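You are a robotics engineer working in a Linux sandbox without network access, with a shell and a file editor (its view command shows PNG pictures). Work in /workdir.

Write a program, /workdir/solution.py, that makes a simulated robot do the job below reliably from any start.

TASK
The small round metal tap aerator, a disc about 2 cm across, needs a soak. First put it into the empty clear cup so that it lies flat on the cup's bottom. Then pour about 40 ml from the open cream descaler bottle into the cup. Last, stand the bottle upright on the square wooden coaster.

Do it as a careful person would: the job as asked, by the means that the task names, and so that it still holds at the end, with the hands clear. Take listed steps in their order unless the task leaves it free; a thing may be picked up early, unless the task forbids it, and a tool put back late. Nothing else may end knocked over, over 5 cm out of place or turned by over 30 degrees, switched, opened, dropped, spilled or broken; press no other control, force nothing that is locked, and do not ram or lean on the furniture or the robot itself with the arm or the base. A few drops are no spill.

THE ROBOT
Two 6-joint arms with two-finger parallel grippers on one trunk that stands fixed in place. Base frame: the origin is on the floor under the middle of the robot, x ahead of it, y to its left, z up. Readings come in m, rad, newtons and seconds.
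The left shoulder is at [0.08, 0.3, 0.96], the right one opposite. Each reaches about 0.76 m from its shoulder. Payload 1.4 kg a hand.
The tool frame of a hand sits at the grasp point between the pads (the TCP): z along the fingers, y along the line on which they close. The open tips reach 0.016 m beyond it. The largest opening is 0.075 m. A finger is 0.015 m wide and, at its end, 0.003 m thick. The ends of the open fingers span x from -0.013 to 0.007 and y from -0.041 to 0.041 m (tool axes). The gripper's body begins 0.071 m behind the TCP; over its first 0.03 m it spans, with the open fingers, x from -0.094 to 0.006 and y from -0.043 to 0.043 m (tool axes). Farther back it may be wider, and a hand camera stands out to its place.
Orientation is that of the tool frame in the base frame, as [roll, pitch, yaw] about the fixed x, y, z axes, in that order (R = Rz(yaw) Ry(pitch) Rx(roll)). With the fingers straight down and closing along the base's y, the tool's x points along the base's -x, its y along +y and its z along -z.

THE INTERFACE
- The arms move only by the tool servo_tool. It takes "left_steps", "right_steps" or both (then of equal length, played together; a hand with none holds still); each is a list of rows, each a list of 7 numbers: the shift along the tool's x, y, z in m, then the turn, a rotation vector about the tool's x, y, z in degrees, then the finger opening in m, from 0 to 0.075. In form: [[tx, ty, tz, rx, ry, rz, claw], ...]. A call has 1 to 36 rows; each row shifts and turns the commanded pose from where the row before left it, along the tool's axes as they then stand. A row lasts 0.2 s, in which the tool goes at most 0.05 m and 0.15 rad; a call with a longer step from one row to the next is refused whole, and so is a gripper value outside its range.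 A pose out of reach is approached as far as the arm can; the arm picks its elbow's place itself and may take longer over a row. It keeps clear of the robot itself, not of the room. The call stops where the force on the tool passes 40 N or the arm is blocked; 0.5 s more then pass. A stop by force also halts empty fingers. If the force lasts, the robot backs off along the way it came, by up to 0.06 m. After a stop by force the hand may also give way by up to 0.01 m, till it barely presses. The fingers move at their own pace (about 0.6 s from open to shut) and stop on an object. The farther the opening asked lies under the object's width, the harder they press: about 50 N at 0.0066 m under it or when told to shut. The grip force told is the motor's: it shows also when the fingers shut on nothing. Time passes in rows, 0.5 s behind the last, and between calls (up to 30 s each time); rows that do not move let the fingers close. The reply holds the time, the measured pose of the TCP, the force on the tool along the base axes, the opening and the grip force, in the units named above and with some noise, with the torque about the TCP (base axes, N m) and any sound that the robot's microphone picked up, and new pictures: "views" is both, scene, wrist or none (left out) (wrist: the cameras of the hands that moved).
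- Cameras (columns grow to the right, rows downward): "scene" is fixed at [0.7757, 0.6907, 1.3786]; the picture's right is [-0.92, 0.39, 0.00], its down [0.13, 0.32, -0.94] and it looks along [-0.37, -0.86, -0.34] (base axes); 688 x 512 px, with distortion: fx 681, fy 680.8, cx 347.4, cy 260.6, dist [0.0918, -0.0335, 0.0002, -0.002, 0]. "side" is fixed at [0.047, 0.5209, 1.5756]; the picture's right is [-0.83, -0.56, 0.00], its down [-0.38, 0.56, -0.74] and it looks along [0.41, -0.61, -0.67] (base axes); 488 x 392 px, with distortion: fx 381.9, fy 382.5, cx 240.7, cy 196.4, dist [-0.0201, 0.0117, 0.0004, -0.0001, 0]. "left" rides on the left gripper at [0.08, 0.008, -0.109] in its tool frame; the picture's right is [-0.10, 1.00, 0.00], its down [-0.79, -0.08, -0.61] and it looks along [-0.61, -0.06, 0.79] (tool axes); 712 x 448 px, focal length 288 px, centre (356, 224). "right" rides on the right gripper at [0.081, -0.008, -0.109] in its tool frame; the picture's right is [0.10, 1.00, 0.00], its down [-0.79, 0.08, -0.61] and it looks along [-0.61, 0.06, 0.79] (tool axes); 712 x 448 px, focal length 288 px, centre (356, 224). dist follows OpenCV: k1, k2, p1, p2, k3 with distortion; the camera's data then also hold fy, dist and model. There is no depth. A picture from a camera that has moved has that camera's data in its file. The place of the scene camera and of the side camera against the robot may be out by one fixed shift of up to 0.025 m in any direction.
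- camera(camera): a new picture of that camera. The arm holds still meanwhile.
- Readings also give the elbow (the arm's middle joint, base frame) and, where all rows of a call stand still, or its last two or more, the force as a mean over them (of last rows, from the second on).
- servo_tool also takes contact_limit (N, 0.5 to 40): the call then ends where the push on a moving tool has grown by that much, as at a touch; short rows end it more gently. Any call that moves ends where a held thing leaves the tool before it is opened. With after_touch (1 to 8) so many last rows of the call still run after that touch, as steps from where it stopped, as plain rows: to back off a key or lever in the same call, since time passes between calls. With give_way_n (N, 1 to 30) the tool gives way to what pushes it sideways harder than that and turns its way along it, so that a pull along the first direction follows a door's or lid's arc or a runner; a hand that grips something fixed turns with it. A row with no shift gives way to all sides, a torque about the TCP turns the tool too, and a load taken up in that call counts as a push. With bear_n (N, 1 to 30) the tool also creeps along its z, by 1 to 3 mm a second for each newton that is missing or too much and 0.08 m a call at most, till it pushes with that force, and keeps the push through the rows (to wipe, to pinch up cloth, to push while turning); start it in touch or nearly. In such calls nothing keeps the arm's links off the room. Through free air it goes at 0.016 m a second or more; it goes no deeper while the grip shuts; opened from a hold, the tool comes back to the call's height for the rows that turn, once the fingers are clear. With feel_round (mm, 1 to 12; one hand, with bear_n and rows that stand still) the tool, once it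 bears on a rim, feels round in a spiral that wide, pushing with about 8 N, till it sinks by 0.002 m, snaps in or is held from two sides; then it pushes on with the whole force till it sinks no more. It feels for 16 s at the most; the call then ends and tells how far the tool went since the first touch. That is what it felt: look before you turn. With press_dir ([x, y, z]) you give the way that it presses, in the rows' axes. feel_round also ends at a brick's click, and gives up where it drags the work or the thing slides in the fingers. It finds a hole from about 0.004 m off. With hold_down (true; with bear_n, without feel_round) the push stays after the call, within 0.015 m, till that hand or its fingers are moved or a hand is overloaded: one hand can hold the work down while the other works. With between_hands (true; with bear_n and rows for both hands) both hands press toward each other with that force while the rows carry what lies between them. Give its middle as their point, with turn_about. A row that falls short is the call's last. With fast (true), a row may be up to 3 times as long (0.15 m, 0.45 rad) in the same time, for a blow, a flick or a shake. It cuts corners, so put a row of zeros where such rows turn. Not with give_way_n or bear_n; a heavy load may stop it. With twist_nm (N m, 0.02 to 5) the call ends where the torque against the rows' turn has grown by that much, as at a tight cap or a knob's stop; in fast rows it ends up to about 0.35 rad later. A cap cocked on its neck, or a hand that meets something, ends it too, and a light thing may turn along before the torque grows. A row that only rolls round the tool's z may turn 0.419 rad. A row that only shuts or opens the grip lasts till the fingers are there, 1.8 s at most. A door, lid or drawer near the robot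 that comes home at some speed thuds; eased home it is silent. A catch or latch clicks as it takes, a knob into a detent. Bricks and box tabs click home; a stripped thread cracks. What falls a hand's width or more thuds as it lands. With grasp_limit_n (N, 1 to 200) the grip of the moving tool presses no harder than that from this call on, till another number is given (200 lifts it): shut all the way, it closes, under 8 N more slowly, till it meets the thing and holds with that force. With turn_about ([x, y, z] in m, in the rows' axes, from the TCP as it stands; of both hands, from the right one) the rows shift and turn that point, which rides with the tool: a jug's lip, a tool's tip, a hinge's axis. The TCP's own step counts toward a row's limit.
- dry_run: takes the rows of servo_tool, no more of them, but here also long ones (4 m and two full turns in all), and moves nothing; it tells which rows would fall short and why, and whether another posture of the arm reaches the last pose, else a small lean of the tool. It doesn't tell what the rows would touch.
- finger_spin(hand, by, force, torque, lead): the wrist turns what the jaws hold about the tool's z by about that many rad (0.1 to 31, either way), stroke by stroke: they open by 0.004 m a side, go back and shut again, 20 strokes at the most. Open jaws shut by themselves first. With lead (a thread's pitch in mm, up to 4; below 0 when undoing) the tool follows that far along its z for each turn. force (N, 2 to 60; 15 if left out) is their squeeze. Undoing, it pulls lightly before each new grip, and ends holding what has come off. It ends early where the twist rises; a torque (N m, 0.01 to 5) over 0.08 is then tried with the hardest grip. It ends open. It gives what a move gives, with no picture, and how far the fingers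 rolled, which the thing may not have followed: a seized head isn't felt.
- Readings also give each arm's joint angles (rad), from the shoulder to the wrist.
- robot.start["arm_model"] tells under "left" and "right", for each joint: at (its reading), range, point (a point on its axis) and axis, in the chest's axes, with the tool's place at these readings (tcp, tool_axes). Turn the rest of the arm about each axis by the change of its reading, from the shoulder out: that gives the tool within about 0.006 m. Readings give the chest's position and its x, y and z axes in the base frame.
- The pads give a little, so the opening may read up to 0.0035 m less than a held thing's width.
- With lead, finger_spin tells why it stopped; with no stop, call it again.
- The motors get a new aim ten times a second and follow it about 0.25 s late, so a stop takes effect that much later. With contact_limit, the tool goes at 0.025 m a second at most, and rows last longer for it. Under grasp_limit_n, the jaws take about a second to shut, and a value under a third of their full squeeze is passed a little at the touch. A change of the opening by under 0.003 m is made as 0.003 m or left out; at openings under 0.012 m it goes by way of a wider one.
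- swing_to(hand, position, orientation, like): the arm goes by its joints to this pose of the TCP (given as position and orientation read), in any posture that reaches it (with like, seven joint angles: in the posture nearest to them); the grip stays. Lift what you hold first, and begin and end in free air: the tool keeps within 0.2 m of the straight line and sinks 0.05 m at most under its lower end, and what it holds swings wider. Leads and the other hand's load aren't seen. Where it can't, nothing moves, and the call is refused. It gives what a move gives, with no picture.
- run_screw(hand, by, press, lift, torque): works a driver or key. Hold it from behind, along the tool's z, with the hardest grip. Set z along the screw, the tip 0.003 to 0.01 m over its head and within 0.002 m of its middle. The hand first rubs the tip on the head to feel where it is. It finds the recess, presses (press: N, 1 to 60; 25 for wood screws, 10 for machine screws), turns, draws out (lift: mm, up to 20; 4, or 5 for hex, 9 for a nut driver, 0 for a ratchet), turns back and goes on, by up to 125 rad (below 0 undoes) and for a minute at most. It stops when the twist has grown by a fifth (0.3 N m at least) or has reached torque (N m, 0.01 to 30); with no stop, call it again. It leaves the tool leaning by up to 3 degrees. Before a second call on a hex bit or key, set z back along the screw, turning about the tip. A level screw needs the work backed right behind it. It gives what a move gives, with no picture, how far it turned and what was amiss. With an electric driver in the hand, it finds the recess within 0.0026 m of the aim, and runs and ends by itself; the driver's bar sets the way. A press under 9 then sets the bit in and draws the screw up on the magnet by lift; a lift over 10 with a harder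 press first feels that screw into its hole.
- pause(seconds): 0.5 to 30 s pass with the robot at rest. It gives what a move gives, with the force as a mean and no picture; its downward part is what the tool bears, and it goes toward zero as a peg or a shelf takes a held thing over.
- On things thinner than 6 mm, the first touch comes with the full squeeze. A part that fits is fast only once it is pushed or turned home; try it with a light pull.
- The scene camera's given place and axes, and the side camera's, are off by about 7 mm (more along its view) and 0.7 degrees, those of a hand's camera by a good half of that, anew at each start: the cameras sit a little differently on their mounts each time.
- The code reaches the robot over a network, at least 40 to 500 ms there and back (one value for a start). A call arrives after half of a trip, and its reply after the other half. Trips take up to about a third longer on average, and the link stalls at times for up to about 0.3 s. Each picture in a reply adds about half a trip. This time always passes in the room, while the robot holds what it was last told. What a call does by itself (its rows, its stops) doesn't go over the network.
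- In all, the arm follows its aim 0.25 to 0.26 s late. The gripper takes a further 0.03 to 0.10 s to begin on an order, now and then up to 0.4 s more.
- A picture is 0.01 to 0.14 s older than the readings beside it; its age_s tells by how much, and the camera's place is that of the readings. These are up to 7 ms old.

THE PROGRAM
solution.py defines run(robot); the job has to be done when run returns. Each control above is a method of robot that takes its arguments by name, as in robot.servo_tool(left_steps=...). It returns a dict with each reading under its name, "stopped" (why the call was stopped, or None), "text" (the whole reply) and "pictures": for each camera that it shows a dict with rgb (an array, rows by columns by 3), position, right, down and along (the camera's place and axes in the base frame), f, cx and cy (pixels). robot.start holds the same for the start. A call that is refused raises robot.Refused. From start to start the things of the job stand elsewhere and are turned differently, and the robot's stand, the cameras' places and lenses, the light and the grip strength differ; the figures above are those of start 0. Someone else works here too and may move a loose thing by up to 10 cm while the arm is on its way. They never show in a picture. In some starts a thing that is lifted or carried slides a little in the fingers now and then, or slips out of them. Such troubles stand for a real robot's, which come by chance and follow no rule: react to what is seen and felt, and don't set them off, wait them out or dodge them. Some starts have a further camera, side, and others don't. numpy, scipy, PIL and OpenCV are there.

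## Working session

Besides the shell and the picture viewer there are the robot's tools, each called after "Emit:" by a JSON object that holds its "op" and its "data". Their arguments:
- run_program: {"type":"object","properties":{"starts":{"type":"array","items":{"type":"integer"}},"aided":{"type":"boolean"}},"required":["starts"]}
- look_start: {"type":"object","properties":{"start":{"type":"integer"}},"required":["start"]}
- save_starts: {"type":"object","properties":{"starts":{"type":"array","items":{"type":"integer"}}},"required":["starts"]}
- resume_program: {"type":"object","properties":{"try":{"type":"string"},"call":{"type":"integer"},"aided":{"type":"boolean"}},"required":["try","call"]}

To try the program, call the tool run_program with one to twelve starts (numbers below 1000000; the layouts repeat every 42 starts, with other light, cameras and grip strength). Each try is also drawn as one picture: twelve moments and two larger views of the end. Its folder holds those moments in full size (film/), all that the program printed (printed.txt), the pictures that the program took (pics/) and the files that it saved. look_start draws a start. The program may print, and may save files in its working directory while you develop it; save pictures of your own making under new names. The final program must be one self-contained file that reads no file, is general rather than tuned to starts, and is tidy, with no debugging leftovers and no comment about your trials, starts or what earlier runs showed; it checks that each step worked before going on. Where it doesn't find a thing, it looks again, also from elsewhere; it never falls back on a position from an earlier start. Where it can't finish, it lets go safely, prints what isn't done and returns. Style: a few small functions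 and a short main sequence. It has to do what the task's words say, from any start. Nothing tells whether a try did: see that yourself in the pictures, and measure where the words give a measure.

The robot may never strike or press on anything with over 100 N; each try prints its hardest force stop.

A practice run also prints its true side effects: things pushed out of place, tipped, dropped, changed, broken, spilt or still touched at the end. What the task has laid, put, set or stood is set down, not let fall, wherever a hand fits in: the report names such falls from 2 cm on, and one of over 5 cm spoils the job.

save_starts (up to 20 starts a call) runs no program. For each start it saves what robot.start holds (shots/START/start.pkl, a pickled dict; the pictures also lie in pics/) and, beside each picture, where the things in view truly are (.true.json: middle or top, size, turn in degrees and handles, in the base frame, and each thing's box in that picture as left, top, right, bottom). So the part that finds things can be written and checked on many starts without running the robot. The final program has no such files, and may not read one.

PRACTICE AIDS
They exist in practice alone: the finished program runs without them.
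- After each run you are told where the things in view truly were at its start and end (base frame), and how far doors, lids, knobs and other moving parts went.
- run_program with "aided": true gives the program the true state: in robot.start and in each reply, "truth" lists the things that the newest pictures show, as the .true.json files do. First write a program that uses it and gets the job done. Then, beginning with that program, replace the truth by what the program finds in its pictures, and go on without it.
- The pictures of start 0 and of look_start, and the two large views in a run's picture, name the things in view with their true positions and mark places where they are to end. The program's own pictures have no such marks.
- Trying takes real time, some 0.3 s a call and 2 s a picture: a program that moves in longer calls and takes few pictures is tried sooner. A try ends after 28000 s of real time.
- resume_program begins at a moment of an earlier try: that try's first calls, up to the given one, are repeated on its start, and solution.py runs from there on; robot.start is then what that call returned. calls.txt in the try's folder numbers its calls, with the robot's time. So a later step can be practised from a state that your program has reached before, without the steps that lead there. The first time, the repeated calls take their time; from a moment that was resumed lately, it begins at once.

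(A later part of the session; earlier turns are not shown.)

```bash
cd /workdir; cat src/c_vis.py src/d_arm.py
```

```text
# ---------------------------------------------------------------- seeing

# Round things by their profile (radius, height).
PROFILES = {'aerator': [(0.0107, 0), (0.0107, 0.012)], 'cup': [(0.0233, 0.002), (0.0285, 0.06)],
            'bottle': [(0.026, 0), (0.03, 0.006), (0.03, 0.09), (0.018, 0.115), (0.018, 0.13)],
            'below bottle': [(0.03, -0.02), (0.03, 0)], 'mouth': [(0.018, 0), (0.018, 0.012)],
            'cap': [(0.02, 0), (0.02, 0.02)], 'sprayer': [(0.056, 0), (0.062, 0.01), (0.062, 0.13), (0.03, 0.17)]}
PROFILES['held bottle'] = PROFILES['bottle']
COASTER = np.array([0.045, 0.045, 0.012])  # from the middle of its foot to a top corner
# How clearly a close view has to show a thing.
CLEAR = {'aerator': 1.4, 'aerator in cup': 1.0, 'cup': 0.85, 'bottle': 1.1, 'held bottle': 0.9, 'mouth': 1.6,
         'coaster': 1.2}
# The outline of a finger as its hand's camera sees it, in tool axes, with y counted from the pad.
FINGER_EDGE = np.array([[-43.5, 0, -40], [-3.5, 0, 15], [6.5, 1, 15.5], [6.5, 6.8, -11], [6.5, 21.5, -50]]) / 1000


class View:
    """A picture together with its camera."""

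    def __init__(self, picture):
        self.axes = np.array([picture[key] for key in ('right', 'down', 'along')])
        self.eye = np.array(picture['position'])
        self.focal = np.array([picture['f'], picture.get('fy', picture['f'])])
        self.centre = np.array([picture['cx'], picture['cy']]) - 0.5
        self.lens = picture.get('dist', np.zeros(4))[:4]
        self.light = np.log(picture['rgb'].astype(np.float32) + 20)
        self.free = np.ones(self.light.shape[:2], np.float32)
        self.cache = {}

    def project(self, points):
        local = (points - self.eye) @ self.axes.T
        x, y = np.moveaxis(local[..., :2] / local[..., 2:].clip(1e-3), -1, 0)
        if np.any(self.lens):
            k1, k2, p1, p2 = self.lens
            r = np.minimum(x * x + y * y, 1)
            k = 1 + k1 * r + k2 * r * r
            x, y = x * k + 2 * p1 * x * y + p2 * (r + 2 * x * x), y * k + p1 * (r + 2 * y * y) + 2 * p2 * x * y
        return (np.stack([x, y], -1) * self.focal + self.centre).clip(-9000, 9000).astype(np.float32)

    def hide(self, pixels):
        """Leave out the part of the picture that these pixels span."""
        hull = cv2.convexHull(pixels.astype(np.int32))
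        cv2.fillPoly(self.free, [hull], 0)
        cv2.polylines(self.free, [hull], True, 0, 5)

    def slopes(self, blur):
        """The gradients of brightness and of greyness, which tells most things from the orange wood."""
        if blur not in self.cache:
            tones = np.dstack([self.light.mean(2), 2 * (self.light[..., 2] - self.light[..., 0])])
            self.cache[blur] = np.dstack([ndimage.gaussian_filter(tones, (blur, blur, 0), order) * blur * 40
                                          for order in ((0, 1, 0), (1, 0, 0))])
        return self.cache[blur]

    def edges(self, pixels, blur):
        """For each piece of some polylines: the gradients across and along it, and whether it is in sight."""
        step, middle = np.diff(pixels, axis=1), (pixels[:, 1:] + pixels[:, :-1]) / 2
        length = np.linalg.norm(step, axis=-1, keepdims=True)
        x, y = np.split(step / (length + 1e-6), 2, -1)
        dx, dy = np.split(sample(self.slopes(blur), middle), 2, -1)
        return dx * y - dy * x, dx * x + dy * y, sample(self.free, middle) * np.minimum(length[..., 0], 1)


def sample(image, pixels):
    return np.concatenate([cv2.remap(image, part, None, cv2.INTER_LINEAR)
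                           for part in np.array_split(pixels, len(pixels) // 30000 + 1)])


def subdivide(line, pieces):
    line = np.asarray(line)
    along = np.r_[0, np.linalg.norm(np.diff(line, axis=0), axis=1).cumsum()]
    return np.stack([np.interp(np.linspace(0, along[-1], pieces + 1), along, values) for values in line.T], -1)


def square(pieces):
    """Points round the top of a unit cube."""
    return subdivide([[1, 1, 1], [-1, 1, 1], [-1, -1, 1], [1, -1, 1], [1, 1, 1]], pieces)


def outline(name, eye):
    """A thing's outline in its own axes, seen from eye: side, foot, side, and the edge of its top."""
    if name == 'coaster':
        rim = square(40)
        facing = (eye[:, None] * rim * (abs(rim) > 0.999))[..., :2].max(-1) > 0.045
        return np.concatenate([rim - UP * facing[..., None], rim + 0 * eye[:, None]], 1) * COASTER
    profile = np.array(PROFILES[name])
    r, z = subdivide(profile, int(np.clip(profile[-1, 1] * 200, 4, 20))).T
    far = np.hypot(eye[:, :1], eye[:, 1:2])
    edge = np.arccos(np.clip((r + np.gradient(r, z) * (eye[:, 2:] - z)) / far, -1, 1))
    arc = np.linspace(-1, 1, 13)[1:]
    back = np.where((eye[:, 2:] > z[-1]) | (name == 'cup'), np.pi + (np.pi - edge[:, -1:]) * arc, -edge[:, -1:] * arc)
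    angle = np.hstack([-edge[:, ::-1], edge[:, :1] * arc, edge[:, 1:], back, edge[:, -1:] * arc])
    r, z = (np.r_[v[::-1], [v[0]] * 12, v[1:], [v[-1]] * 24] for v in (r, z))
    return r[:, None] * heading(angle + np.arctan2(eye[:, 1:2], eye[:, :1])) + z[:, None] * UP


def drawn(view, name, T, pieces=None):
    """The pixels of a thing's outline for each of these poses."""
    line = outline(name, ((view.eye - T[:, None, :3, 3]) @ T[:, :3, :3])[:, 0])
    if pieces:
        line = line[:, np.linspace(0, line.shape[1] - 1, pieces + 1).round().astype(int)]
    return view.project(carried(T, line))


def strength(across, along, seen, most=np.inf):
    """How well edges in the picture follow some polylines, with each piece counting this much at most."""
    each = np.minimum(np.log1p((across ** 2).sum(-1)) - np.log1p((along ** 2).sum(-1)), most)
    return (each * seen).sum(1) / (seen.sum(1) + 0.15 * seen.shape[1])


def climb(score, start, steps, rounds=7):
    """Search on ever finer grids about start, along the given steps, for the best score."""
    grid = np.array(list(product(*[[0, -1, 1] if len(steps) > 3 else [0, -1, 1, -2, 2]] * len(steps)))) @ steps
    for scale in 0.7 ** np.arange(rounds):
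        tries = start + scale * grid
        scores = score(tries)
        start = tries[scores.argmax()]
    return start, scores.max()


def camera_offset(shots):
    """How far a hand's camera sits from where it is said to, in its own axes, by the look of the open fingers."""
    def score(offsets, blur):
        total = 0
        for (view, T), flip in product(shots, (1, -1)):
            edge = carried(T, (subdivide(FINGER_EDGE, 60) + [0, OPEN / 2, 0]) * [1, flip, 1])
            across, along, _ = view.edges(view.project(edge - (offsets @ view.axes)[:, None]), blur)
            total += strength(across, along, np.ones(across.shape[:2]))
        return total / len(shots) / 2

    grid = np.array(list(product(*[np.arange(-0.011, 0.012, 0.001)] * 2, np.arange(-0.012, 0.013, 0.002))))
    return climb(lambda offsets: score(offsets, 1), grid[score(grid, 2).argmax()], 0.0005 * np.eye(3))


def dark_sides(view, T):
    """For each pose of the coaster, how clearly its near sides are darker than its top and the bench."""
    rim = square(80)[1::2]
    outward = rim * (abs(rim) > 0.999) * [0.006, 0.006, 0]
    facing = ((view.eye - T[:, None, :3, 3]) @ T[:, :3, :3])[:, 0] @ outward.T > 0.006 * 0.06
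    shifts = -outward, -0.006 * UP, outward - 0.012 * UP
    pixels = [view.project(carried(T, rim * COASTER + shift)) for shift in shifts]
    (top, side, bench), seen = (sample(view.light[..., 1], p) for p in pixels), sample(view.free, pixels[1]) * facing
    return (np.tanh((np.minimum(top, bench) - side) / 0.4) * seen).sum(1) / (seen.sum(1) + 3)


def clutter(view, pixels, blur):
    """How far from plain the picture is within the neck and shoulder of these outlines of the bottle."""
    one, other = pixels[:, 1:7], pixels[:, 51:45:-1]
    across, along, seen = view.edges(np.vstack([one + part * (other - one) for part in (0.25, 0.5, 0.75)]), blur)
    return ((np.log1p((across ** 2 + along ** 2).sum(-1)) * seen).sum(1) / (seen.sum(1) + 1)).reshape(3, -1).mean(0)


def likeness(view, name, T, blur):
    """How well the picture shows a thing at each of these poses."""
    pixels = drawn(view, name, T)
    across, along, seen = view.edges(pixels, blur)
    if name == 'cup':  # its edges are faint, so a few strong ones behind it must not win
        return strength(across, along, seen, 2.3)
    if 'bottle' not in name:
        return strength(across, along, seen) + (1.5 * dark_sides(view, T) if name == 'coaster' else 0)
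    # The label's dark band has edges like the foot, but the foot is greyer than what is below and the sides end there.
    across[:, 20:32] *= across[:, 20:32, 1:] > 0
    below = drawn(view, 'below bottle', T)
    longer = sum(strength(*view.edges(side, blur)).clip(0) for side in (below[:, :5], below[:, 16:21]))
    busy = (clutter(view, pixels, blur) - 0.7 * blur).clip(0) if name == 'bottle' else 0  # a held neck is in shadow
    return strength(across, along, seen) - longer / 4 - busy


def fit(view, name, guess, reach):
    """The pose at which a close view shows the thing, within about reach along guess's axes, and how clearly."""
    radius, height = np.max(PROFILES.get(name, [(0.055, 0.012)]), 0)
    middle = guess[:3, 3] + height / 2 * guess[:3, 2]

    def poses(changes):
        R = guess[:3, :3] @ turn(changes[..., 3:] * [1, 1, 0]) @ about(UP, changes[..., 5])
        return pose(middle + changes[..., :3] - height / 2 * R[..., 2], R)

    def doubt(changes):
        return ((changes[..., :3] @ guess[:3, :3] / reach) ** 2).sum(-1) / 2 + 4 * (changes[..., 3:5] ** 2).sum(-1)

    def score(changes, blur=1):
        return likeness(view, name, poses(changes), blur) - doubt(changes)

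    ray = middle - view.eye
    depth, across = np.linalg.norm(ray), np.cross(ray, guess[:3, 2])
    shifts = np.array([3, 3, 1.5 * depth / max(radius, height / 2)]) * depth / view.focal[0]
    steps = np.diag([0, 0, 0, 0.12, 0.12, 0.16])
    steps[:3, :3] = [shift * v / np.linalg.norm(v) for shift, v in zip(shifts, (across, np.cross(across, ray), ray))]
    spans, spin = [np.arange(-n, n + 1) for n in np.max(reach) // shifts + 1], [5] * (name == 'coaster')
    tries = np.stack(np.meshgrid(*spans, 0, 0, range(10 if spin else 1), indexing='ij'), -1) @ steps
    scores, near = np.full(tries.shape[:-1], -np.inf), doubt(tries) < 0.8
    scores[near] = score(tries[near], 2)
    peaks = near & (scores == ndimage.maximum_filter(scores, (3, 3, 1, 1, 1, 3)))
    starts = tries[peaks][scores[peaks].argsort()[-6 if spin else -14:]]
    steps = steps[[0, 1, 2, 3, 4] + spin] / 3
    best = max((climb(score, start, steps, 4) for start in starts), key=lambda found: found[1])
    change, clearness = climb(score, best[0], steps, 9)
    return poses(change), clearness + doubt(change)


def aerator_in(view, cup):
    """The aerator's pose in the cup, lying or on its edge, whichever the view shows more clearly, and how clearly."""
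    middle, toward = (cup @ [0, 0, CUP_FLOOR + 0.0107, 1])[:3], np.arctan2(*(view.eye - cup[:3, 3])[1::-1])
    wall = drawn(view, 'cup', cup[None])[0].round().astype(np.int32)
    cv2.polylines(view.free, [wall[:13], wall[24:37]], False, 0, 7)
    fits = [fit(view, 'aerator', cup @ pose(CUP_FLOOR * UP, np.eye(3)), (0.02, 0.02, 0.005))]
    for yaw in toward + rad(np.arange(-75, 76, 30)):
        guess = pose(middle - 0.006 * heading(yaw), cup[:3, :3] @ aim(yaw, np.pi / 2))
        seen, clearness = fit(view, 'aerator', guess, (0.005, 0.018, 0.018))
        if distance((seen @ [0, 0, 0.006, 1])[:3], middle) < 0.019:
            fits.append((seen, clearness - 0.2))  # of several fits, one is often good by chance
    return max(fits, key=lambda found: found[1])


class Gauge:
    """Follows the rising level in the cup from a camera at rest: the surface is a greenish ellipse with a dark edge."""

    def __init__(self, view, cup, level):
        self.heights = np.arange(level, 0.045, 0.0005)
        eye = (view.eye - cup[:3, 3]) @ cup[:3, :3]
        arc = np.arctan2(eye[1], eye[0]) + np.linspace(-1.25, 1.25, 40)
        z = self.heights[:, None, None]
        ring, outward = inner_radius(z) * heading(np.r_[arc, arc + np.pi]) + z * UP, np.repeat([-UP, UP], 40, 0)
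        self.rings = [carried(cup, ring + offset * outward) for offset in (-0.002, -0.001, 0, 0.002, 0.003)]
        self.earlier = [self.contrasts(view)]
        self.belief = 100 * (level - self.heights)

    def contrasts(self, view):
        """Along the surface's edge, for each level: how much greener it is within, how dark the edge is, the light."""
        light = cv2.GaussianBlur(view.light, (0, 0), 0.6)
        rings = np.array([sample(light, view.project(ring)) for ring in self.rings])
        green, bright = rings[..., 1] - rings[..., 0], rings.mean(-1)
        return np.array([25 * (green[1] + green[2] - green[3] - green[4]),
                         5 * (bright[0] - 2 * bright[2] + bright[3]), bright.min(0)])

    def level(self, view):
        """The likeliest level, given this picture and that the level only rises, a little at a time."""
        contrasts = self.contrasts(view)
        change = contrasts - self.earlier[0]
        green, dark = np.tanh(change[:2]) * (abs(change[2]) < 0.5)  # a hand in the way changes the light much more
        evidence = 0.2 * green[:, :40].mean(1) + 0.8 * green[:, 40:].mean(1) + 0.4 * dark.mean(1)
        evidence[:8] = np.r_[0.28, evidence[1:8].clip(max=0.32)]  # a wet floor looks much like a low level
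        rise = self.heights[:, None] - self.heights
        self.belief = evidence + (0.6 * self.belief - (rise / np.where(rise > 0, 0.016, 0.003)) ** 2).max(1)
        if self.belief.argmax() == 0:
            self.earlier = self.earlier[-2:] + [contrasts]
        return self.heights[self.belief.argmax()]


def inner_radius(height):
    return 0.0235 + height / 12


def millilitres(level):
    return max(level - CUP_FLOOR, 0) * np.pi * inner_radius((level + CUP_FLOOR) / 2) ** 2 * 1e6


# ---------------------------------------------------------------- one arm

DROOP = 0.006  # the hands hang about this much lower than they are read


class Arm:
    """Moves a hand by poses, and looks through its camera."""

    def __init__(self, robot, side):
        self.robot, self.side, self.name = robot, side, 'left' if side > 0 else 'right'
        self.read(robot.start)
        self.command, self.bias, self.opening = self.pose, np.zeros(3), OPEN
        self.camera_offset = np.zeros(3)
        self.holding = self.grip = None
        self.droop = DROOP  # as last seen at a grip

    def read(self, reply):
        self.pose = pose(reply[self.name + '_position'],
                         Rotation.from_euler('xyz', reply[self.name + '_orientation']).as_matrix())
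        self.width, self.clock = reply[self.name + '_gripper_width'], reply['t']

    def load(self):
        return load_balls(self.holding, self.grip) if self.holding else []

    def within_reach(self, T, span=0.5152):
        return moved(T, -1.1 * max(posture(T, self.side)[1] - span, 0) * heading(bearing(self.side, T[:3, 3])))

    def stations(self, goal, step, swing):
        """Poses on the straight way to goal, the closer together the straighter the elbow is."""
        way = between(self.command, goal, 400)
        change = np.linalg.inv(self.command) @ way[0]
        least = max(np.linalg.norm(change[:3, 3]) / step, np.linalg.norm(rotation_vector(change[:3, :3])) / swing)
        rows = (10 * abs(np.gradient(np.log(posture(way, self.side)[0][:, 2])))).clip(least + 1e-6).cumsum()
        return way[np.searchsorted(rows, np.linspace(0, rows[-1], int(rows[-1]) + 2)[1:])]

    def follow(self, poses, step=0.03, swing=0.12, still=0, tries=5, **options):
        """Send the hand through these poses in straight lines; near full stretch it lags, and is given time."""
        rows, ends = [], []
        for goal in poses:
            for T in self.stations(self.within_reach(moved(goal, self.bias)), step, swing):
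                change, self.command = np.linalg.inv(self.command) @ T, T
                rows.append(np.r_[change[:3, 3], np.degrees(rotation_vector(change[:3, :3])), self.opening].tolist())
                still = max(still, 4 * int(posture(T, self.side)[1] > 0.485))
            ends.append(len(rows))
        rows += [[0] * 6 + [self.opening]] * still
        for first in range(0, len(rows), 36):
            reply = self.robot.servo_tool(**{self.name + '_steps': rows[first:first + 36]}, **options)
            self.read(reply)
            short = re.search(r'out of reach.*?row (\d+)', reply['text'])
            missed = np.linalg.norm((self.command - self.pose)[:3, 3])
            if reply['stopped'] or short:
                self.command = self.pose
            if self.holding and (self.width < 0.007 or 'left the tool' in str(reply['stopped'])):
                self.holding = None
                raise Setback(f'something slipped out of the {self.name} hand')
            if reply['stopped'] or short and missed > 0.045 and not tries:
                raise Setback(f"the {self.name} hand was held up: {reply['stopped'] or 'out of reach'}")
            if short:  # a row that falls short ends the call
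                rest = [goal for goal, end in zip(poses, ends) if end > first + int(short[1]) and missed > 0.045]
                return self.follow(rest, step, swing, tries=tries - 1)

    def settle(self, T, tolerance=0.0025, step=0.02):
        """Go to a pose, and make up for the soft joints until it is read there."""
        self.follow([T], step)
        for _ in range(4):
            error = (T - self.pose)[:3, 3]
            if np.linalg.norm(error * [1, 1, 0.7]) < tolerance:
                break
            self.bias = (self.bias + 0.8 * error).clip(-0.035, 0.035)
            self.follow([T])

    def travel(self, goal, posts):
        """Go to a pose by a way that keeps clear of the posts."""
        self.bias = UP * (self.bias[2] if self.holding == 'bottle' else DROOP)
        pace = (0.015, 0.06) if self.holding else ()
        self.follow(plan_way(self.pose, goal, self.side, posts, self.width, self.load()), *pace)

    def swing_to(self, T):
        self.read(self.robot.swing_to(hand=self.name, position=T[:3, 3].tolist(),
                                      orientation=Rotation.from_matrix(T[:3, :3]).as_euler('xyz').tolist()))
        self.command, self.bias = T, np.zeros(3)

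    def set_fingers(self, opening, **options):
        self.opening = opening
        self.follow([], still=5, **options)

    def touch_down(self, T):
        """Sink from above the pose T until the hand or its load rests on something."""
        goal, stalled = moved(T, 0.012 * UP), 0
        self.follow([goal], 0.01)
        while stalled < 3 + max((self.pose - T)[2, 3] - 0.008, 0) / 0.005:
            height, goal = self.pose[2, 3], moved(goal, -0.003 * UP)
            if height < T[2, 3] - 0.025:
                raise Setback('there is nothing to stand on')
            self.bias[:2] += 0.5 * (T - self.pose)[:2, 3] * (stalled == 0)
            self.follow([goal], still=1)
            stalled = stalled + 1 if height - self.pose[2, 3] < 0.0008 else 0
        self.bias[2] -= (self.pose - goal)[2, 3]

    def look(self, past_load=False):
        """A picture from the hand's camera, with the fingers left out, and the bottle too if asked."""
        view = View(self.robot.camera(camera=self.name)['pictures'][self.name])
        view.eye = view.eye + self.camera_offset @ view.axes
        finger = np.vstack([FINGER_EDGE, [[0.0065, 0.025, -0.07], [-0.09, 0, -0.06]]]) + [0, self.width / 2, 0]
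        for corners in (finger, finger * [1, -1, 1], list(product([0.008, -0.09], [-0.05, 0.05], [-0.062, -0.1]))):
            view.hide(view.project(carried(self.pose, np.array(corners))))
        if past_load and self.holding:
            view.hide(drawn(view, self.holding, (self.pose @ self.grip)[None])[0])
        return view
```

```bash
cd /workdir; cat src/e_find.py src/z_dbg.py build.sh ed.py so.sh lib.py t75.py t8.py t39.py
```

```text
# ---------------------------------------------------------------- finding things on the bench

CELL = 0.005
GRID = np.array([[[x, y, BENCH] for y in np.arange(-0.66, 0.44, CELL)] for x in np.arange(0.33, 0.9, CELL)])
SPINS = {'coaster': rad(np.arange(0, 90, 11.25)), 'pad': rad(np.arange(0, 180, 15))}
TONES = np.float32([[1, 1, 1], [-8, 0, 8], [-8, -5, 8], [8, -13, 5]])  # bright, grey, grey for its brightness, red
# How much each cue speaks for a thing.
LOOKS = {'aerator': [-14, 8, 3, 3, 1, 2, 2, -2, 7, 2, 3, -9, -6, 5],
         'cup': [-9, 11, 7, -3, 0, 4, 1, -11, -1, 7, -6, -2, 0, 1],
         'bottle': [-23, 14, 9, 0, 2, 1, -3, 3, -1, 2, 1, 2, 1, 10],
         'coaster': [-23, 6, 1, 2, -4, 4, 4, -3, 4, -4, -5, 2, 5, 5, 9, 10],
         'sprayer': [-23, 17, 2, 10, 3, 7, 2, -7, -1, -1, 6, 7, 3, -6],
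         'cap': [-14, 5, 8, 2, -3, 5, 6, 3, -4, 2, 1, -1, -4, 2]}
SURE = 7.5  # the votes that a thing needs


def tones(view):
    """The picture in tones, and how much each pixel looks like the bench's wood."""
    image, bench = cv2.GaussianBlur(view.light, (0, 0), 0.8) @ TONES.T, view.project(GRID[16:90:2, 54:194:2])
    wood = np.median(sample(image, bench)[sample(view.free, bench) > 0.9], 0)
    return image, np.exp(-(((image - wood) / np.float32([2, 2, 1.5, 0.5])) ** 2).sum(-1) / 2)


def dark_line(view, T, start, end, flanks):
    """For each pose, how clearly a dark line runs from start to end between lighter flanks, on any side of a square."""
    lines = np.linspace(start, end, 6) + np.array([*flanks, *np.outer([-0.2, 0, 0.2], np.subtract(*flanks))])[:, None]
    points = carried(pose(0 * UP, about(UP, rad([0, 90, 180, 270]))), lines.reshape(-1, 3)).reshape(-1, 3)
    light = sample(view.light[..., 1], view.project(carried(T, points))).reshape(-1, 4, 5, 6)
    return np.tanh((light[:, :, :2].min(2) - light[:, :, 2:].min(2)) / 0.2).mean(2).max(1)


def cues(view, name, spin):
    """Cells where a thing might stand, with cues: edges, contrast, and how plain and wooden it is in and about it."""
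    T = pose(GRID.reshape(-1, 3), about(UP, spin))
    pixels = view.project(carried(T, square(24) * COASTER)) if name == 'coaster' else drawn(view, name, T, 24)
    across, along, seen = view.edges(pixels, 1.3 if view.focal[0] < 450 else 2.2)
    edge = np.tanh((np.log1p((across ** 2).sum(-1)) - np.log1p((along ** 2).sum(-1))) / 1.5) * seen
    cells = np.flatnonzero(edge.mean(1) >= min(edge.mean(1).max(), 0.2))
    edge, pixels, T, (image, wood) = edge[cells], pixels[cells], T[cells], tones(view)
    rings = [pixels + part * (pixels - pixels.mean(1, keepdims=True)) for part in (-0.4, 0.4)]
    inner, outer = (sample(image, ring) for ring in rings)
    contrast = np.tanh(inner - outer) * (sample(view.free, rings[0]) * sample(view.free, rings[1]))[..., None]
    columns = [np.ones(len(T)), edge.mean(1), edge.reshape(-1, 4, 6).mean(2).min(1), contrast.mean(1),
               abs(contrast[..., :3]).mean(1), *(np.tanh(ring.std(1).mean(1)) for ring in (inner, outer)),
               *(sample(wood, ring).mean(1) for ring in rings)]
    if name == 'coaster':  # it has a dark split and dark sides
        split = [0.012, 0, 0.012], [0.04, 0, 0.012], [[0, 0.007, 0], [0, -0.007, 0]]
        side = [0.045, -0.04, 0.006], [0.045, 0.04, 0.006], [[-0.01, 0, 0.006], [0.01, 0, -0.006]]
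        columns += [dark_line(view, T, *split), dark_line(view, T, *side)]
    return cells, np.column_stack(columns)


def evidence(view, name, spin):
    """For each cell of the bench, how much this view speaks for the thing standing there."""
    if name == 'pad':  # a red oblong
        red = ((view.light @ np.float32([1, -2, 1]) - 0.15) / 0.25).clip(0, 1) * view.free
        size = (abs((GRID[:29, :29] - GRID[14, 14]) @ about(UP, spin))[..., :2] - [0.04, 0.025]).max(-1)
        kernel = sum(sign * part / part.sum() for sign, part in ((1, size < 0), (-1, abs(size - 0.015) < 0.01)))
        return 8 * cv2.filter2D(sample(red, view.project(GRID + 0.015 * UP)), -1, kernel).clip(0)
    cells, found = cues(view, name, spin)
    scores = np.zeros(GRID.shape[:2], np.float32)
    scores.flat[cells] = (found @ LOOKS[name] + 4).clip(0, 8)
    return scores


def votes(view, name):
    """A view's evidence for each spin and cell, spread because the view may be a few centimetres out."""
    slack = -(np.arange(-14, 15) * CELL / 0.018) ** 2 / 2
    scores = np.array([evidence(view, name, spin) for spin in SPINS.get(name, [0])])
    scores = ndimage.grey_dilation(scores, structure=slack[None, :, None])
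    return ndimage.grey_dilation(scores, structure=slack[None, None])


def front_edge(views, limit):
    """How far ahead, short of limit, the bench's light top begins."""
    x, slant = np.array(list(product(np.arange(0.26, limit, 0.002), np.arange(-0.08, 0.09, 0.01)))).T
    y, found = np.linspace(-0.3, 0.3, 61), []
    lines = np.stack(np.broadcast_arrays(x[:, None] + slant[:, None] * y, y, BENCH), -1)
    for view in views:
        near, far = (view.project(lines + [shift, 0, 0]) for shift in (-0.006, 0.006))
        step = sample(view.light[..., 1], far) - sample(view.light[..., 1], near)
        found.append(x[(np.tanh(step / 0.4) * sample(view.free, near) * sample(view.free, far)).mean(1).argmax()])
    return np.median(found)


def find_things(views, names, sure=SURE):
    """The feet of those of the named things that the views agree on; the clearest take their places first."""
    for view, name in product(views, names):
        if name not in view.cache:
            view.cache[name] = votes(view, name)
    totals, places = {name: sum(view.cache[name] for view in views) for name in names}, {}
    while totals and max(total.max() for total in totals.values()) > sure:
        name = max(totals, key=lambda name: totals[name].max())
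        spin, row, column = np.unravel_index(totals[name].argmax(), totals.pop(name).shape)
        places[name] = foot = GRID[row, column]
        if name == 'pad':
            places['pad'], places['pad end'] = (foot + end * heading(SPINS[name][spin]) for end in (-0.018, 0.018))
        for other, total in totals.items():
            if {name, other} not in ({'aerator', 'cup'}, {'bottle', 'coaster'}):
                total[:, distance(GRID, foot) < ROOM[name][0][0] + ROOM[other][0][0] - 0.02] = 0
    return places


# ================= development only: logging =================
import pickle, traceback
np.set_printoptions(suppress=True, precision=4, linewidth=200)
KEY={'aerator':'tap aerator','cup':'dosing cup','bottle':'descaler bottle','coaster':'split wooden coaster','pad':'paint pad','sprayer':'pressure sprayer','cap':'descaler cap'}
LOG=[];TRUTH={};STATE={'n':0,'t':0};_OUT=open('out.txt','w')
def say(*a): _OUT.write('%3d %5.1f '%(STATE['n'],STATE['t'])+' '.join(map(str,a))+'\n');_OUT.flush()
def mm(v): return (np.asarray(v)*1e3).round(1)
class Spy:
    def __init__(s,r): s.r=r;s.start=r.start;s.Refused=r.Refused;s.note(r.start)
    def note(s,r):
        STATE['t']=r.get('t',STATE['t'])
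        for t in r.get('truth',[]):
            for k,n in KEY.items():
                if t['name']==n:
                    if k in TRUTH and 'JOB' in globals() and k not in [a.holding for a in JOB.arms.values()] and np.linalg.norm(np.subtract(t['centre'],TRUTH[k]['centre']))>.004: say('MOVED',k,TRUTH[k]['centre'],t['centre'],t.get('tilt'))
                    TRUTH[k]=t
        for l in r.get('text','').split('\n'):
            if any(w in l for w in('sound','reach','stopped','heard')): say('TEXT',l[:120],r.get('left_contact_force'),r.get('right_contact_force'))
    def __getattr__(s,name):
        def call(**k):
            STATE['n']+=1;r=getattr(s.r,name)(**k);s.note(r);return r
        return call
def tfoot(k):
    t=TRUTH.get(k);return None if t is None else np.r_[t['centre'][:2],t['foot_top_z'][0]]
_vi=View.__init__
def vi(s,p):
    _vi(s,p);s.pic=p;s.truth=dict(TRUTH);s.n=STATE['n']
View.__init__=vi
def pack(v): return dict(pic=v.pic,eye=v.eye,free=cv2.imencode('.png',(v.free*255).astype(np.uint8))[1],truth=v.truth,n=v.n)
_fit=fit
def fit(view,name,guess,reach):
    T,c=_fit(view,name,guess,reach);LOG.append(dict(kind='fit',view=pack(view),name=name,guess=guess,reach=reach,T=T,c=c,arms={s:a.pose for s,a in JOB.arms.items()}))
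    f=tfoot(name);say('fit#%d'%(len(LOG)-1),name,'%.2f'%c,'moved',mm((T-guess)[:3,3]),'lean',np.degrees(T[:2,2]).round(1),'' if f is None else 'vs truth %s tilt %s'%(mm(T[:3,3]-f),TRUTH[name]['tilt']))
    return T,c
_level=Gauge.level
def level(s,view):
    l=_level(s,view);LOG.append(dict(kind='level',view=pack(view),level=l));b=TRUTH.get('bottle',{})
    say('level#%d %.1f mm %.1f ml'%(len(LOG)-1,l*1e3,millilitres(l)),b.get('tilt'),b.get('centre'),['%.2f'%np.degrees(np.arccos((T@a.grip)[2,2])) for a in JOB.arms.values() if a.holding for T in(a.command,a.pose)]);return l
Gauge.level=level
def wrap(obj,name,fmt):
    f=getattr(obj,name) if obj else globals()[name]
    def g(*a,**k):
        n=STATE['n'];r=f(*a,**k);say(name,'(%d calls)'%(STATE['n']-n),fmt(r,*a,**k));return r
    setattr(obj,name,g) if obj else globals().__setitem__(name,g)
def yt(T): return None if T is None else '%s %d/%d'%(T[:3,3].round(3),np.degrees(np.arctan2(T[1,2],T[0,2])),np.degrees(np.arccos(-T[2,2])))
wrap(Arm,'settle',lambda r,s,T,*a:'%s err %s bias %s'%(s.name,mm((s.pose-T)[:3,3]),mm(s.bias)))
wrap(Arm,'touch_down',lambda r,s,T:'%s err %s bias %s'%(s.name,mm((s.pose-T)[:3,3]),mm(s.bias)))
wrap(Arm,'travel',lambda r,s,T,p:'%s to %s err %s'%(s.name,yt(T),mm((s.pose-T)[:3,3])))
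wrap(Arm,'set_fingers',lambda r,s,o,**k:'%s %.3f -> %.4f'%(s.name,o,s.width))
wrap(None,'prepare',lambda p,*a:'risk %.2f side %d take %s put %s'%(p.risk,p.side,yt(p.take),yt(p.put)))
wrap(None,'stands_on_coaster',lambda r,*a:(r,[TRUTH.get(k,{}).get('centre') for k in('bottle','coaster')]))
wrap(None,'front_edge',lambda r,*a:round(r,3))
wrap(None,'lip_error',lambda r,*a:mm(r))
wrap(None,'aerator_in',lambda r,*a:'%.2f upright %.2f true tilt %s'%(r[1],r[0][2,2],TRUTH.get('aerator',{}).get('tilt')))
wrap(None,'let_go',lambda r,a,*b:{k:(t['centre'],t['tilt'],t['yaw']) for k,t in TRUTH.items() if k in('aerator','cup','bottle')})
wrap(None,'plan_relay',lambda r,*a:r and (r[0],r[1],r[2].risk,r[2].side))
wrap(None,'plan_watched_pour',lambda r,*a:'%.2f yaw %d swing %d watch %.2f %s'%(r[0].risk,np.degrees(r[0].yaw),np.degrees(r[0].swing),r[1].risk,yt(r[1].put)))
wrap(None,'take',lambda r,j,n,h,p:'%s grip %s'%(n,mm(j.arms[p.side].grip[:3,3])))
wrap(None,'check_grip',lambda r,a:'grip %s %s'%(mm(a.grip[:3,3]),np.degrees(np.arctan2(a.grip[1:3,2],-a.grip[0,2])).round(1)))
wrap(None,'camera_offset',lambda r,*a:(mm(r[0]),round(r[1],2)))
_find=globals().get('find_things')
def find_things(views,names,*a):
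    if not names: return {}
    kind='survey' if 'cap' in names or a else 'glance'
    LOG.append(dict(kind=kind,views=[pack(v) for v in views],truth=dict(TRUTH)))
    P=_find(views,names,*a);LOG[-1]['places']=dict(P);say(kind+'#%d'%(len(LOG)-1),{k:tuple(map(float,(p[:2].round(3) if k not in TRUTH else mm((p-tfoot(k))[:2])))) for k,p in P.items()},'missing',set(names)-set(P));return P
_ji=Job.__init__
def ji(s,r):
    global JOB;_ji(s,r);JOB=s
Job.__init__=ji
_pr=print
def print(*a): say('PRINT',*a);_pr(*a)
_run=run
def run(robot):
    try: _run(Spy(robot))
    except Exception: say(traceback.format_exc());_pr(traceback.format_exc().split('\n')[-2])
    finally: pickle.dump(LOG,open('log.pkl','wb'))
#!/bin/bash
cd /workdir; cat src/[a-f]_*.py > final.py
if [ "$1" = final ]; then cp final.py solution.py; else cat final.py $(ls src/y_aid.py 2>/dev/null) src/z_dbg.py > solution.py; fi
python3 -m py_compile solution.py && wc -l final.py
def sub(f,a,b):
    f='/workdir/src/'+f;s=open(f).read();assert s.count(a)==1,(f,a,s.count(a));open(f,'w').write(s.replace(a,b))
def span(f,a,b,new):
    f='/workdir/src/'+f;s=open(f).read();i=s.index(a);j=s.index(b,i+1) if b else len(s);open(f,'w').write(s[:i]+new+s[j:])
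#!/bin/bash
# short view of a run's log
grep -v -e "level#" -e set_fingers -e " settle" runs/$1*/out.txt | sed -E 's/np.float64\(([0-9.]{4})[0-9]*\)/\1/g; s/\(([0-9]+) calls\) //; s/ +/ /g; s/\.0([],)])/\1/g; s/missing set\(\)//' | awk '/MOVED/{if(m==$4)next; m=$4; print; next}{m="";print}' | cut -c1-${2:-170}
exec(''.join(open(f'/workdir/src/{n}.py').read() for n in('a_geo','b_plan','c_vis','e_find')))
import pickle,sys,time,glob,os
from mont import mont
np.set_printoptions(suppress=True,precision=4,linewidth=200)
KEY={'aerator':'tap aerator','cup':'dosing cup','bottle':'descaler bottle','coaster':'split wooden coaster','pad':'paint pad','sprayer':'pressure sprayer','cap':'descaler cap'}
def TT(r,h): return pose(np.array(r[h+'_position']),Rotation.from_euler('xyz',r[h+'_orientation']).as_matrix())
def rgb(v): return np.clip(np.exp(v.light)-20+.5,0,255).astype(np.uint8)[...,::-1].copy()
def crop(v,lines,size=300,pad=.35,cols=((0,255,0),(255,0,0),(0,0,255)),text=''):
    uv=np.concatenate(lines);lo,hi=uv.min(0),uv.max(0);c=(lo+hi)/2;w=max((hi-lo).max()*(1+2*pad),30);s=size/w
    M=np.float32([[s,0,size/2-s*c[0]],[0,s,size/2-s*c[1]]]);im=cv2.warpAffine(rgb(v),M,(size,size),flags=cv2.INTER_CUBIC)
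    for l,col in zip(lines,list(cols)*9):
        for p in l@M[:,:2].T+M[:,2]: cv2.circle(im,(int(p[0]*16),int(p[1]*16)),14,col,-1,cv2.LINE_AA,4)
    cv2.putText(im,text,(3,14),0,.45,(0,0,0),3);cv2.putText(im,text,(3,14),0,.45,(255,255,255),1);return im
def unpack(p):
    v=View(p['pic']);v.eye=p['eye'];v.free=(cv2.imdecode(p['free'],0)/255).astype(np.float32);v.truth=p['truth'];return v
def load(run): return pickle.load(open(glob.glob('/workdir/runs/%s/log.pkl'%(run.replace('s','_start') if 's' in run else run+'*'))[0],'rb'))
from lib import *
L=load('051s23');P=dict(L[0]['places']);P['edge']=np.array([.40,0,.9]);print({k:v[:2] for k,v in P.items()})
st=(plan_insertion,plan_return,plan_pouring)
print([round(s(P).risk,2) for s in st])
for name in RELAY:
    o=[]
    for spot in free_spots(P,name):
        plan,lay=plan_carry(P,name,RELAY[name],spot),{**P,name:spot}
        if name=='cup': lay['home']=P['cup']
        if plan.risk<1.1:
            r=[s(lay).risk for s in st];o.append((round(plan.risk**3/4+distance(spot,P[name])/3+sum(np.log1p(x**3) for x in r),2),round(plan.risk,2),spot[:2],np.round(r,2)))
    for x in sorted(o,key=lambda x:x[0])[:2]: print(name,x)
import sys,time
exec(open('src/a_geo.py').read()+open('src/b_plan.py').read())
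from summ import truth
KEY={'aerator':'tap aerator','cup':'dosing cup','bottle':'descaler bottle','coaster':'split wooden coaster','pad':'paint pad','sprayer':'pressure sprayer'}
def world(s):
    T=truth(s);W={k:np.r_[T[n]['centre'][:2],.9] for k,n in KEY.items() if n in T};W['cap']=W['pad']+[.27,-.24,0] if 'descaler cap' not in T else np.r_[T['descaler cap']['centre'][:2],.9];W['pad end']=W['pad']+[0,.018,0];W['pad']=W['pad']-[0,.018,0];W['edge']=np.array([([t['handles'][0][0]+.012 for k,t in T.items() if 'tool drawer' in k]+[min(p[0] for p in W.values())-.05])[0]+float(__import__('os').environ.get('DE',0)),0,.9]);return W
def yt(T): return '%d/%d'%(np.degrees(np.arctan2(T[1,2],T[0,2])),np.degrees(np.arccos(-T[2,2])))
def prep(W,names,*stages):
    o=''
    for k in range(4):
        p=stages[0](W)
        if p.risk<.85: break
        r=plan_relay(W,names,stages)
        if r is None: break
        if r[0]=='cup': W.setdefault('home',W['cup'])
        o+=' [%.2f: %s %s %d mm %.2f]'%(p.risk,r[0],'LR'[r[2].side<0],distance(r[1],W[r[0]])*1e3,r[2].risk);W[r[0]]=r[1]
    p=stages[0](W);return p,o+' %s %s %.2f %s'%(stages[0].__name__[5:8].upper(),'LR'[p.side<0],p.risk,yt(p.take))
def play(W):
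    p,o=prep(W,RELAY,plan_insertion,plan_return,plan_pouring);o+=' '+yt(p.put);W.pop('aerator')
    if cup_is_away(W):
        p,t=prep(W,['bottle'],plan_return,plan_pouring);W['cup']=return_spot(W);o+=t+' %d'%(distance(W['cup'],W['home'])*1e3)
    W.pop('home',0)
    p,t=prep(W,['bottle'],plan_pouring);o+=t
    g=grip_on(pose(W.pop('bottle'),np.eye(3)),p.take);q,w=plan_watched_pour(W,p.side,g);o+=' pour %.2f span %.3f'%(q.risk,posture(q.poses,p.side)[1].max())
    o+=' watch %.2f %.2f'%(w.risk,np.linalg.norm((w.put@[.08,0,-.109,1])[:2]-W['cup'][:2]))
    o+=' coa %.2f'%plan_setting(W,p.side,'bottle',g,W['coaster']+.012*UP,'coaster').risk
    return o
if __name__=='__main__':
  for s in (map(int,sys.argv[1:]) if sys.argv[1:] else range(32)):
    t0=time.time();print('%2d'%s+play(world(s)),'%.0fs'%(time.time()-t0),flush=True)
from lib import *
for d in sorted(sum((glob.glob('runs/%s*'%a) for a in sys.argv[1:]),[])):
  if not os.path.exists(d+'/log.pkl'): continue
  L=pickle.load(open(d+'/log.pkl','rb'));lv=[e for e in L if e.get('kind')=='level']
  if not lv: continue
  o=[l for l in open(d+'/out.txt') if 'plan_watched' in l][-1].split();yaw,sw=int(o[o.index('yaw')+1]),int(o[o.index('swing')+1]);way=heading(rad(yaw+sw));out=[]
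  for e in lv[::max(len(lv)//6,1)]+lv[-2:-1]:
    t=e['view']['truth'];b=t['bottle'];a=rad(b['tilt']);lip=np.array(b['centre'])+.065*(np.sin(a)*way+np.cos(a)*UP)+.017*(np.cos(a)*way-np.sin(a)*UP)-t['cup']['centre']
    out.append('%d:(%d,%d,%d)'%(b['tilt'],lip@way*1e3,lip@np.cross(UP,way)*1e3,lip[2]*1e3+30))
  print(d[5:],'cup',t['cup']['centre'][:2],yaw,sw,' '.join(out),'%.0f ml'%millilitres(lv[-1]['level']))
```

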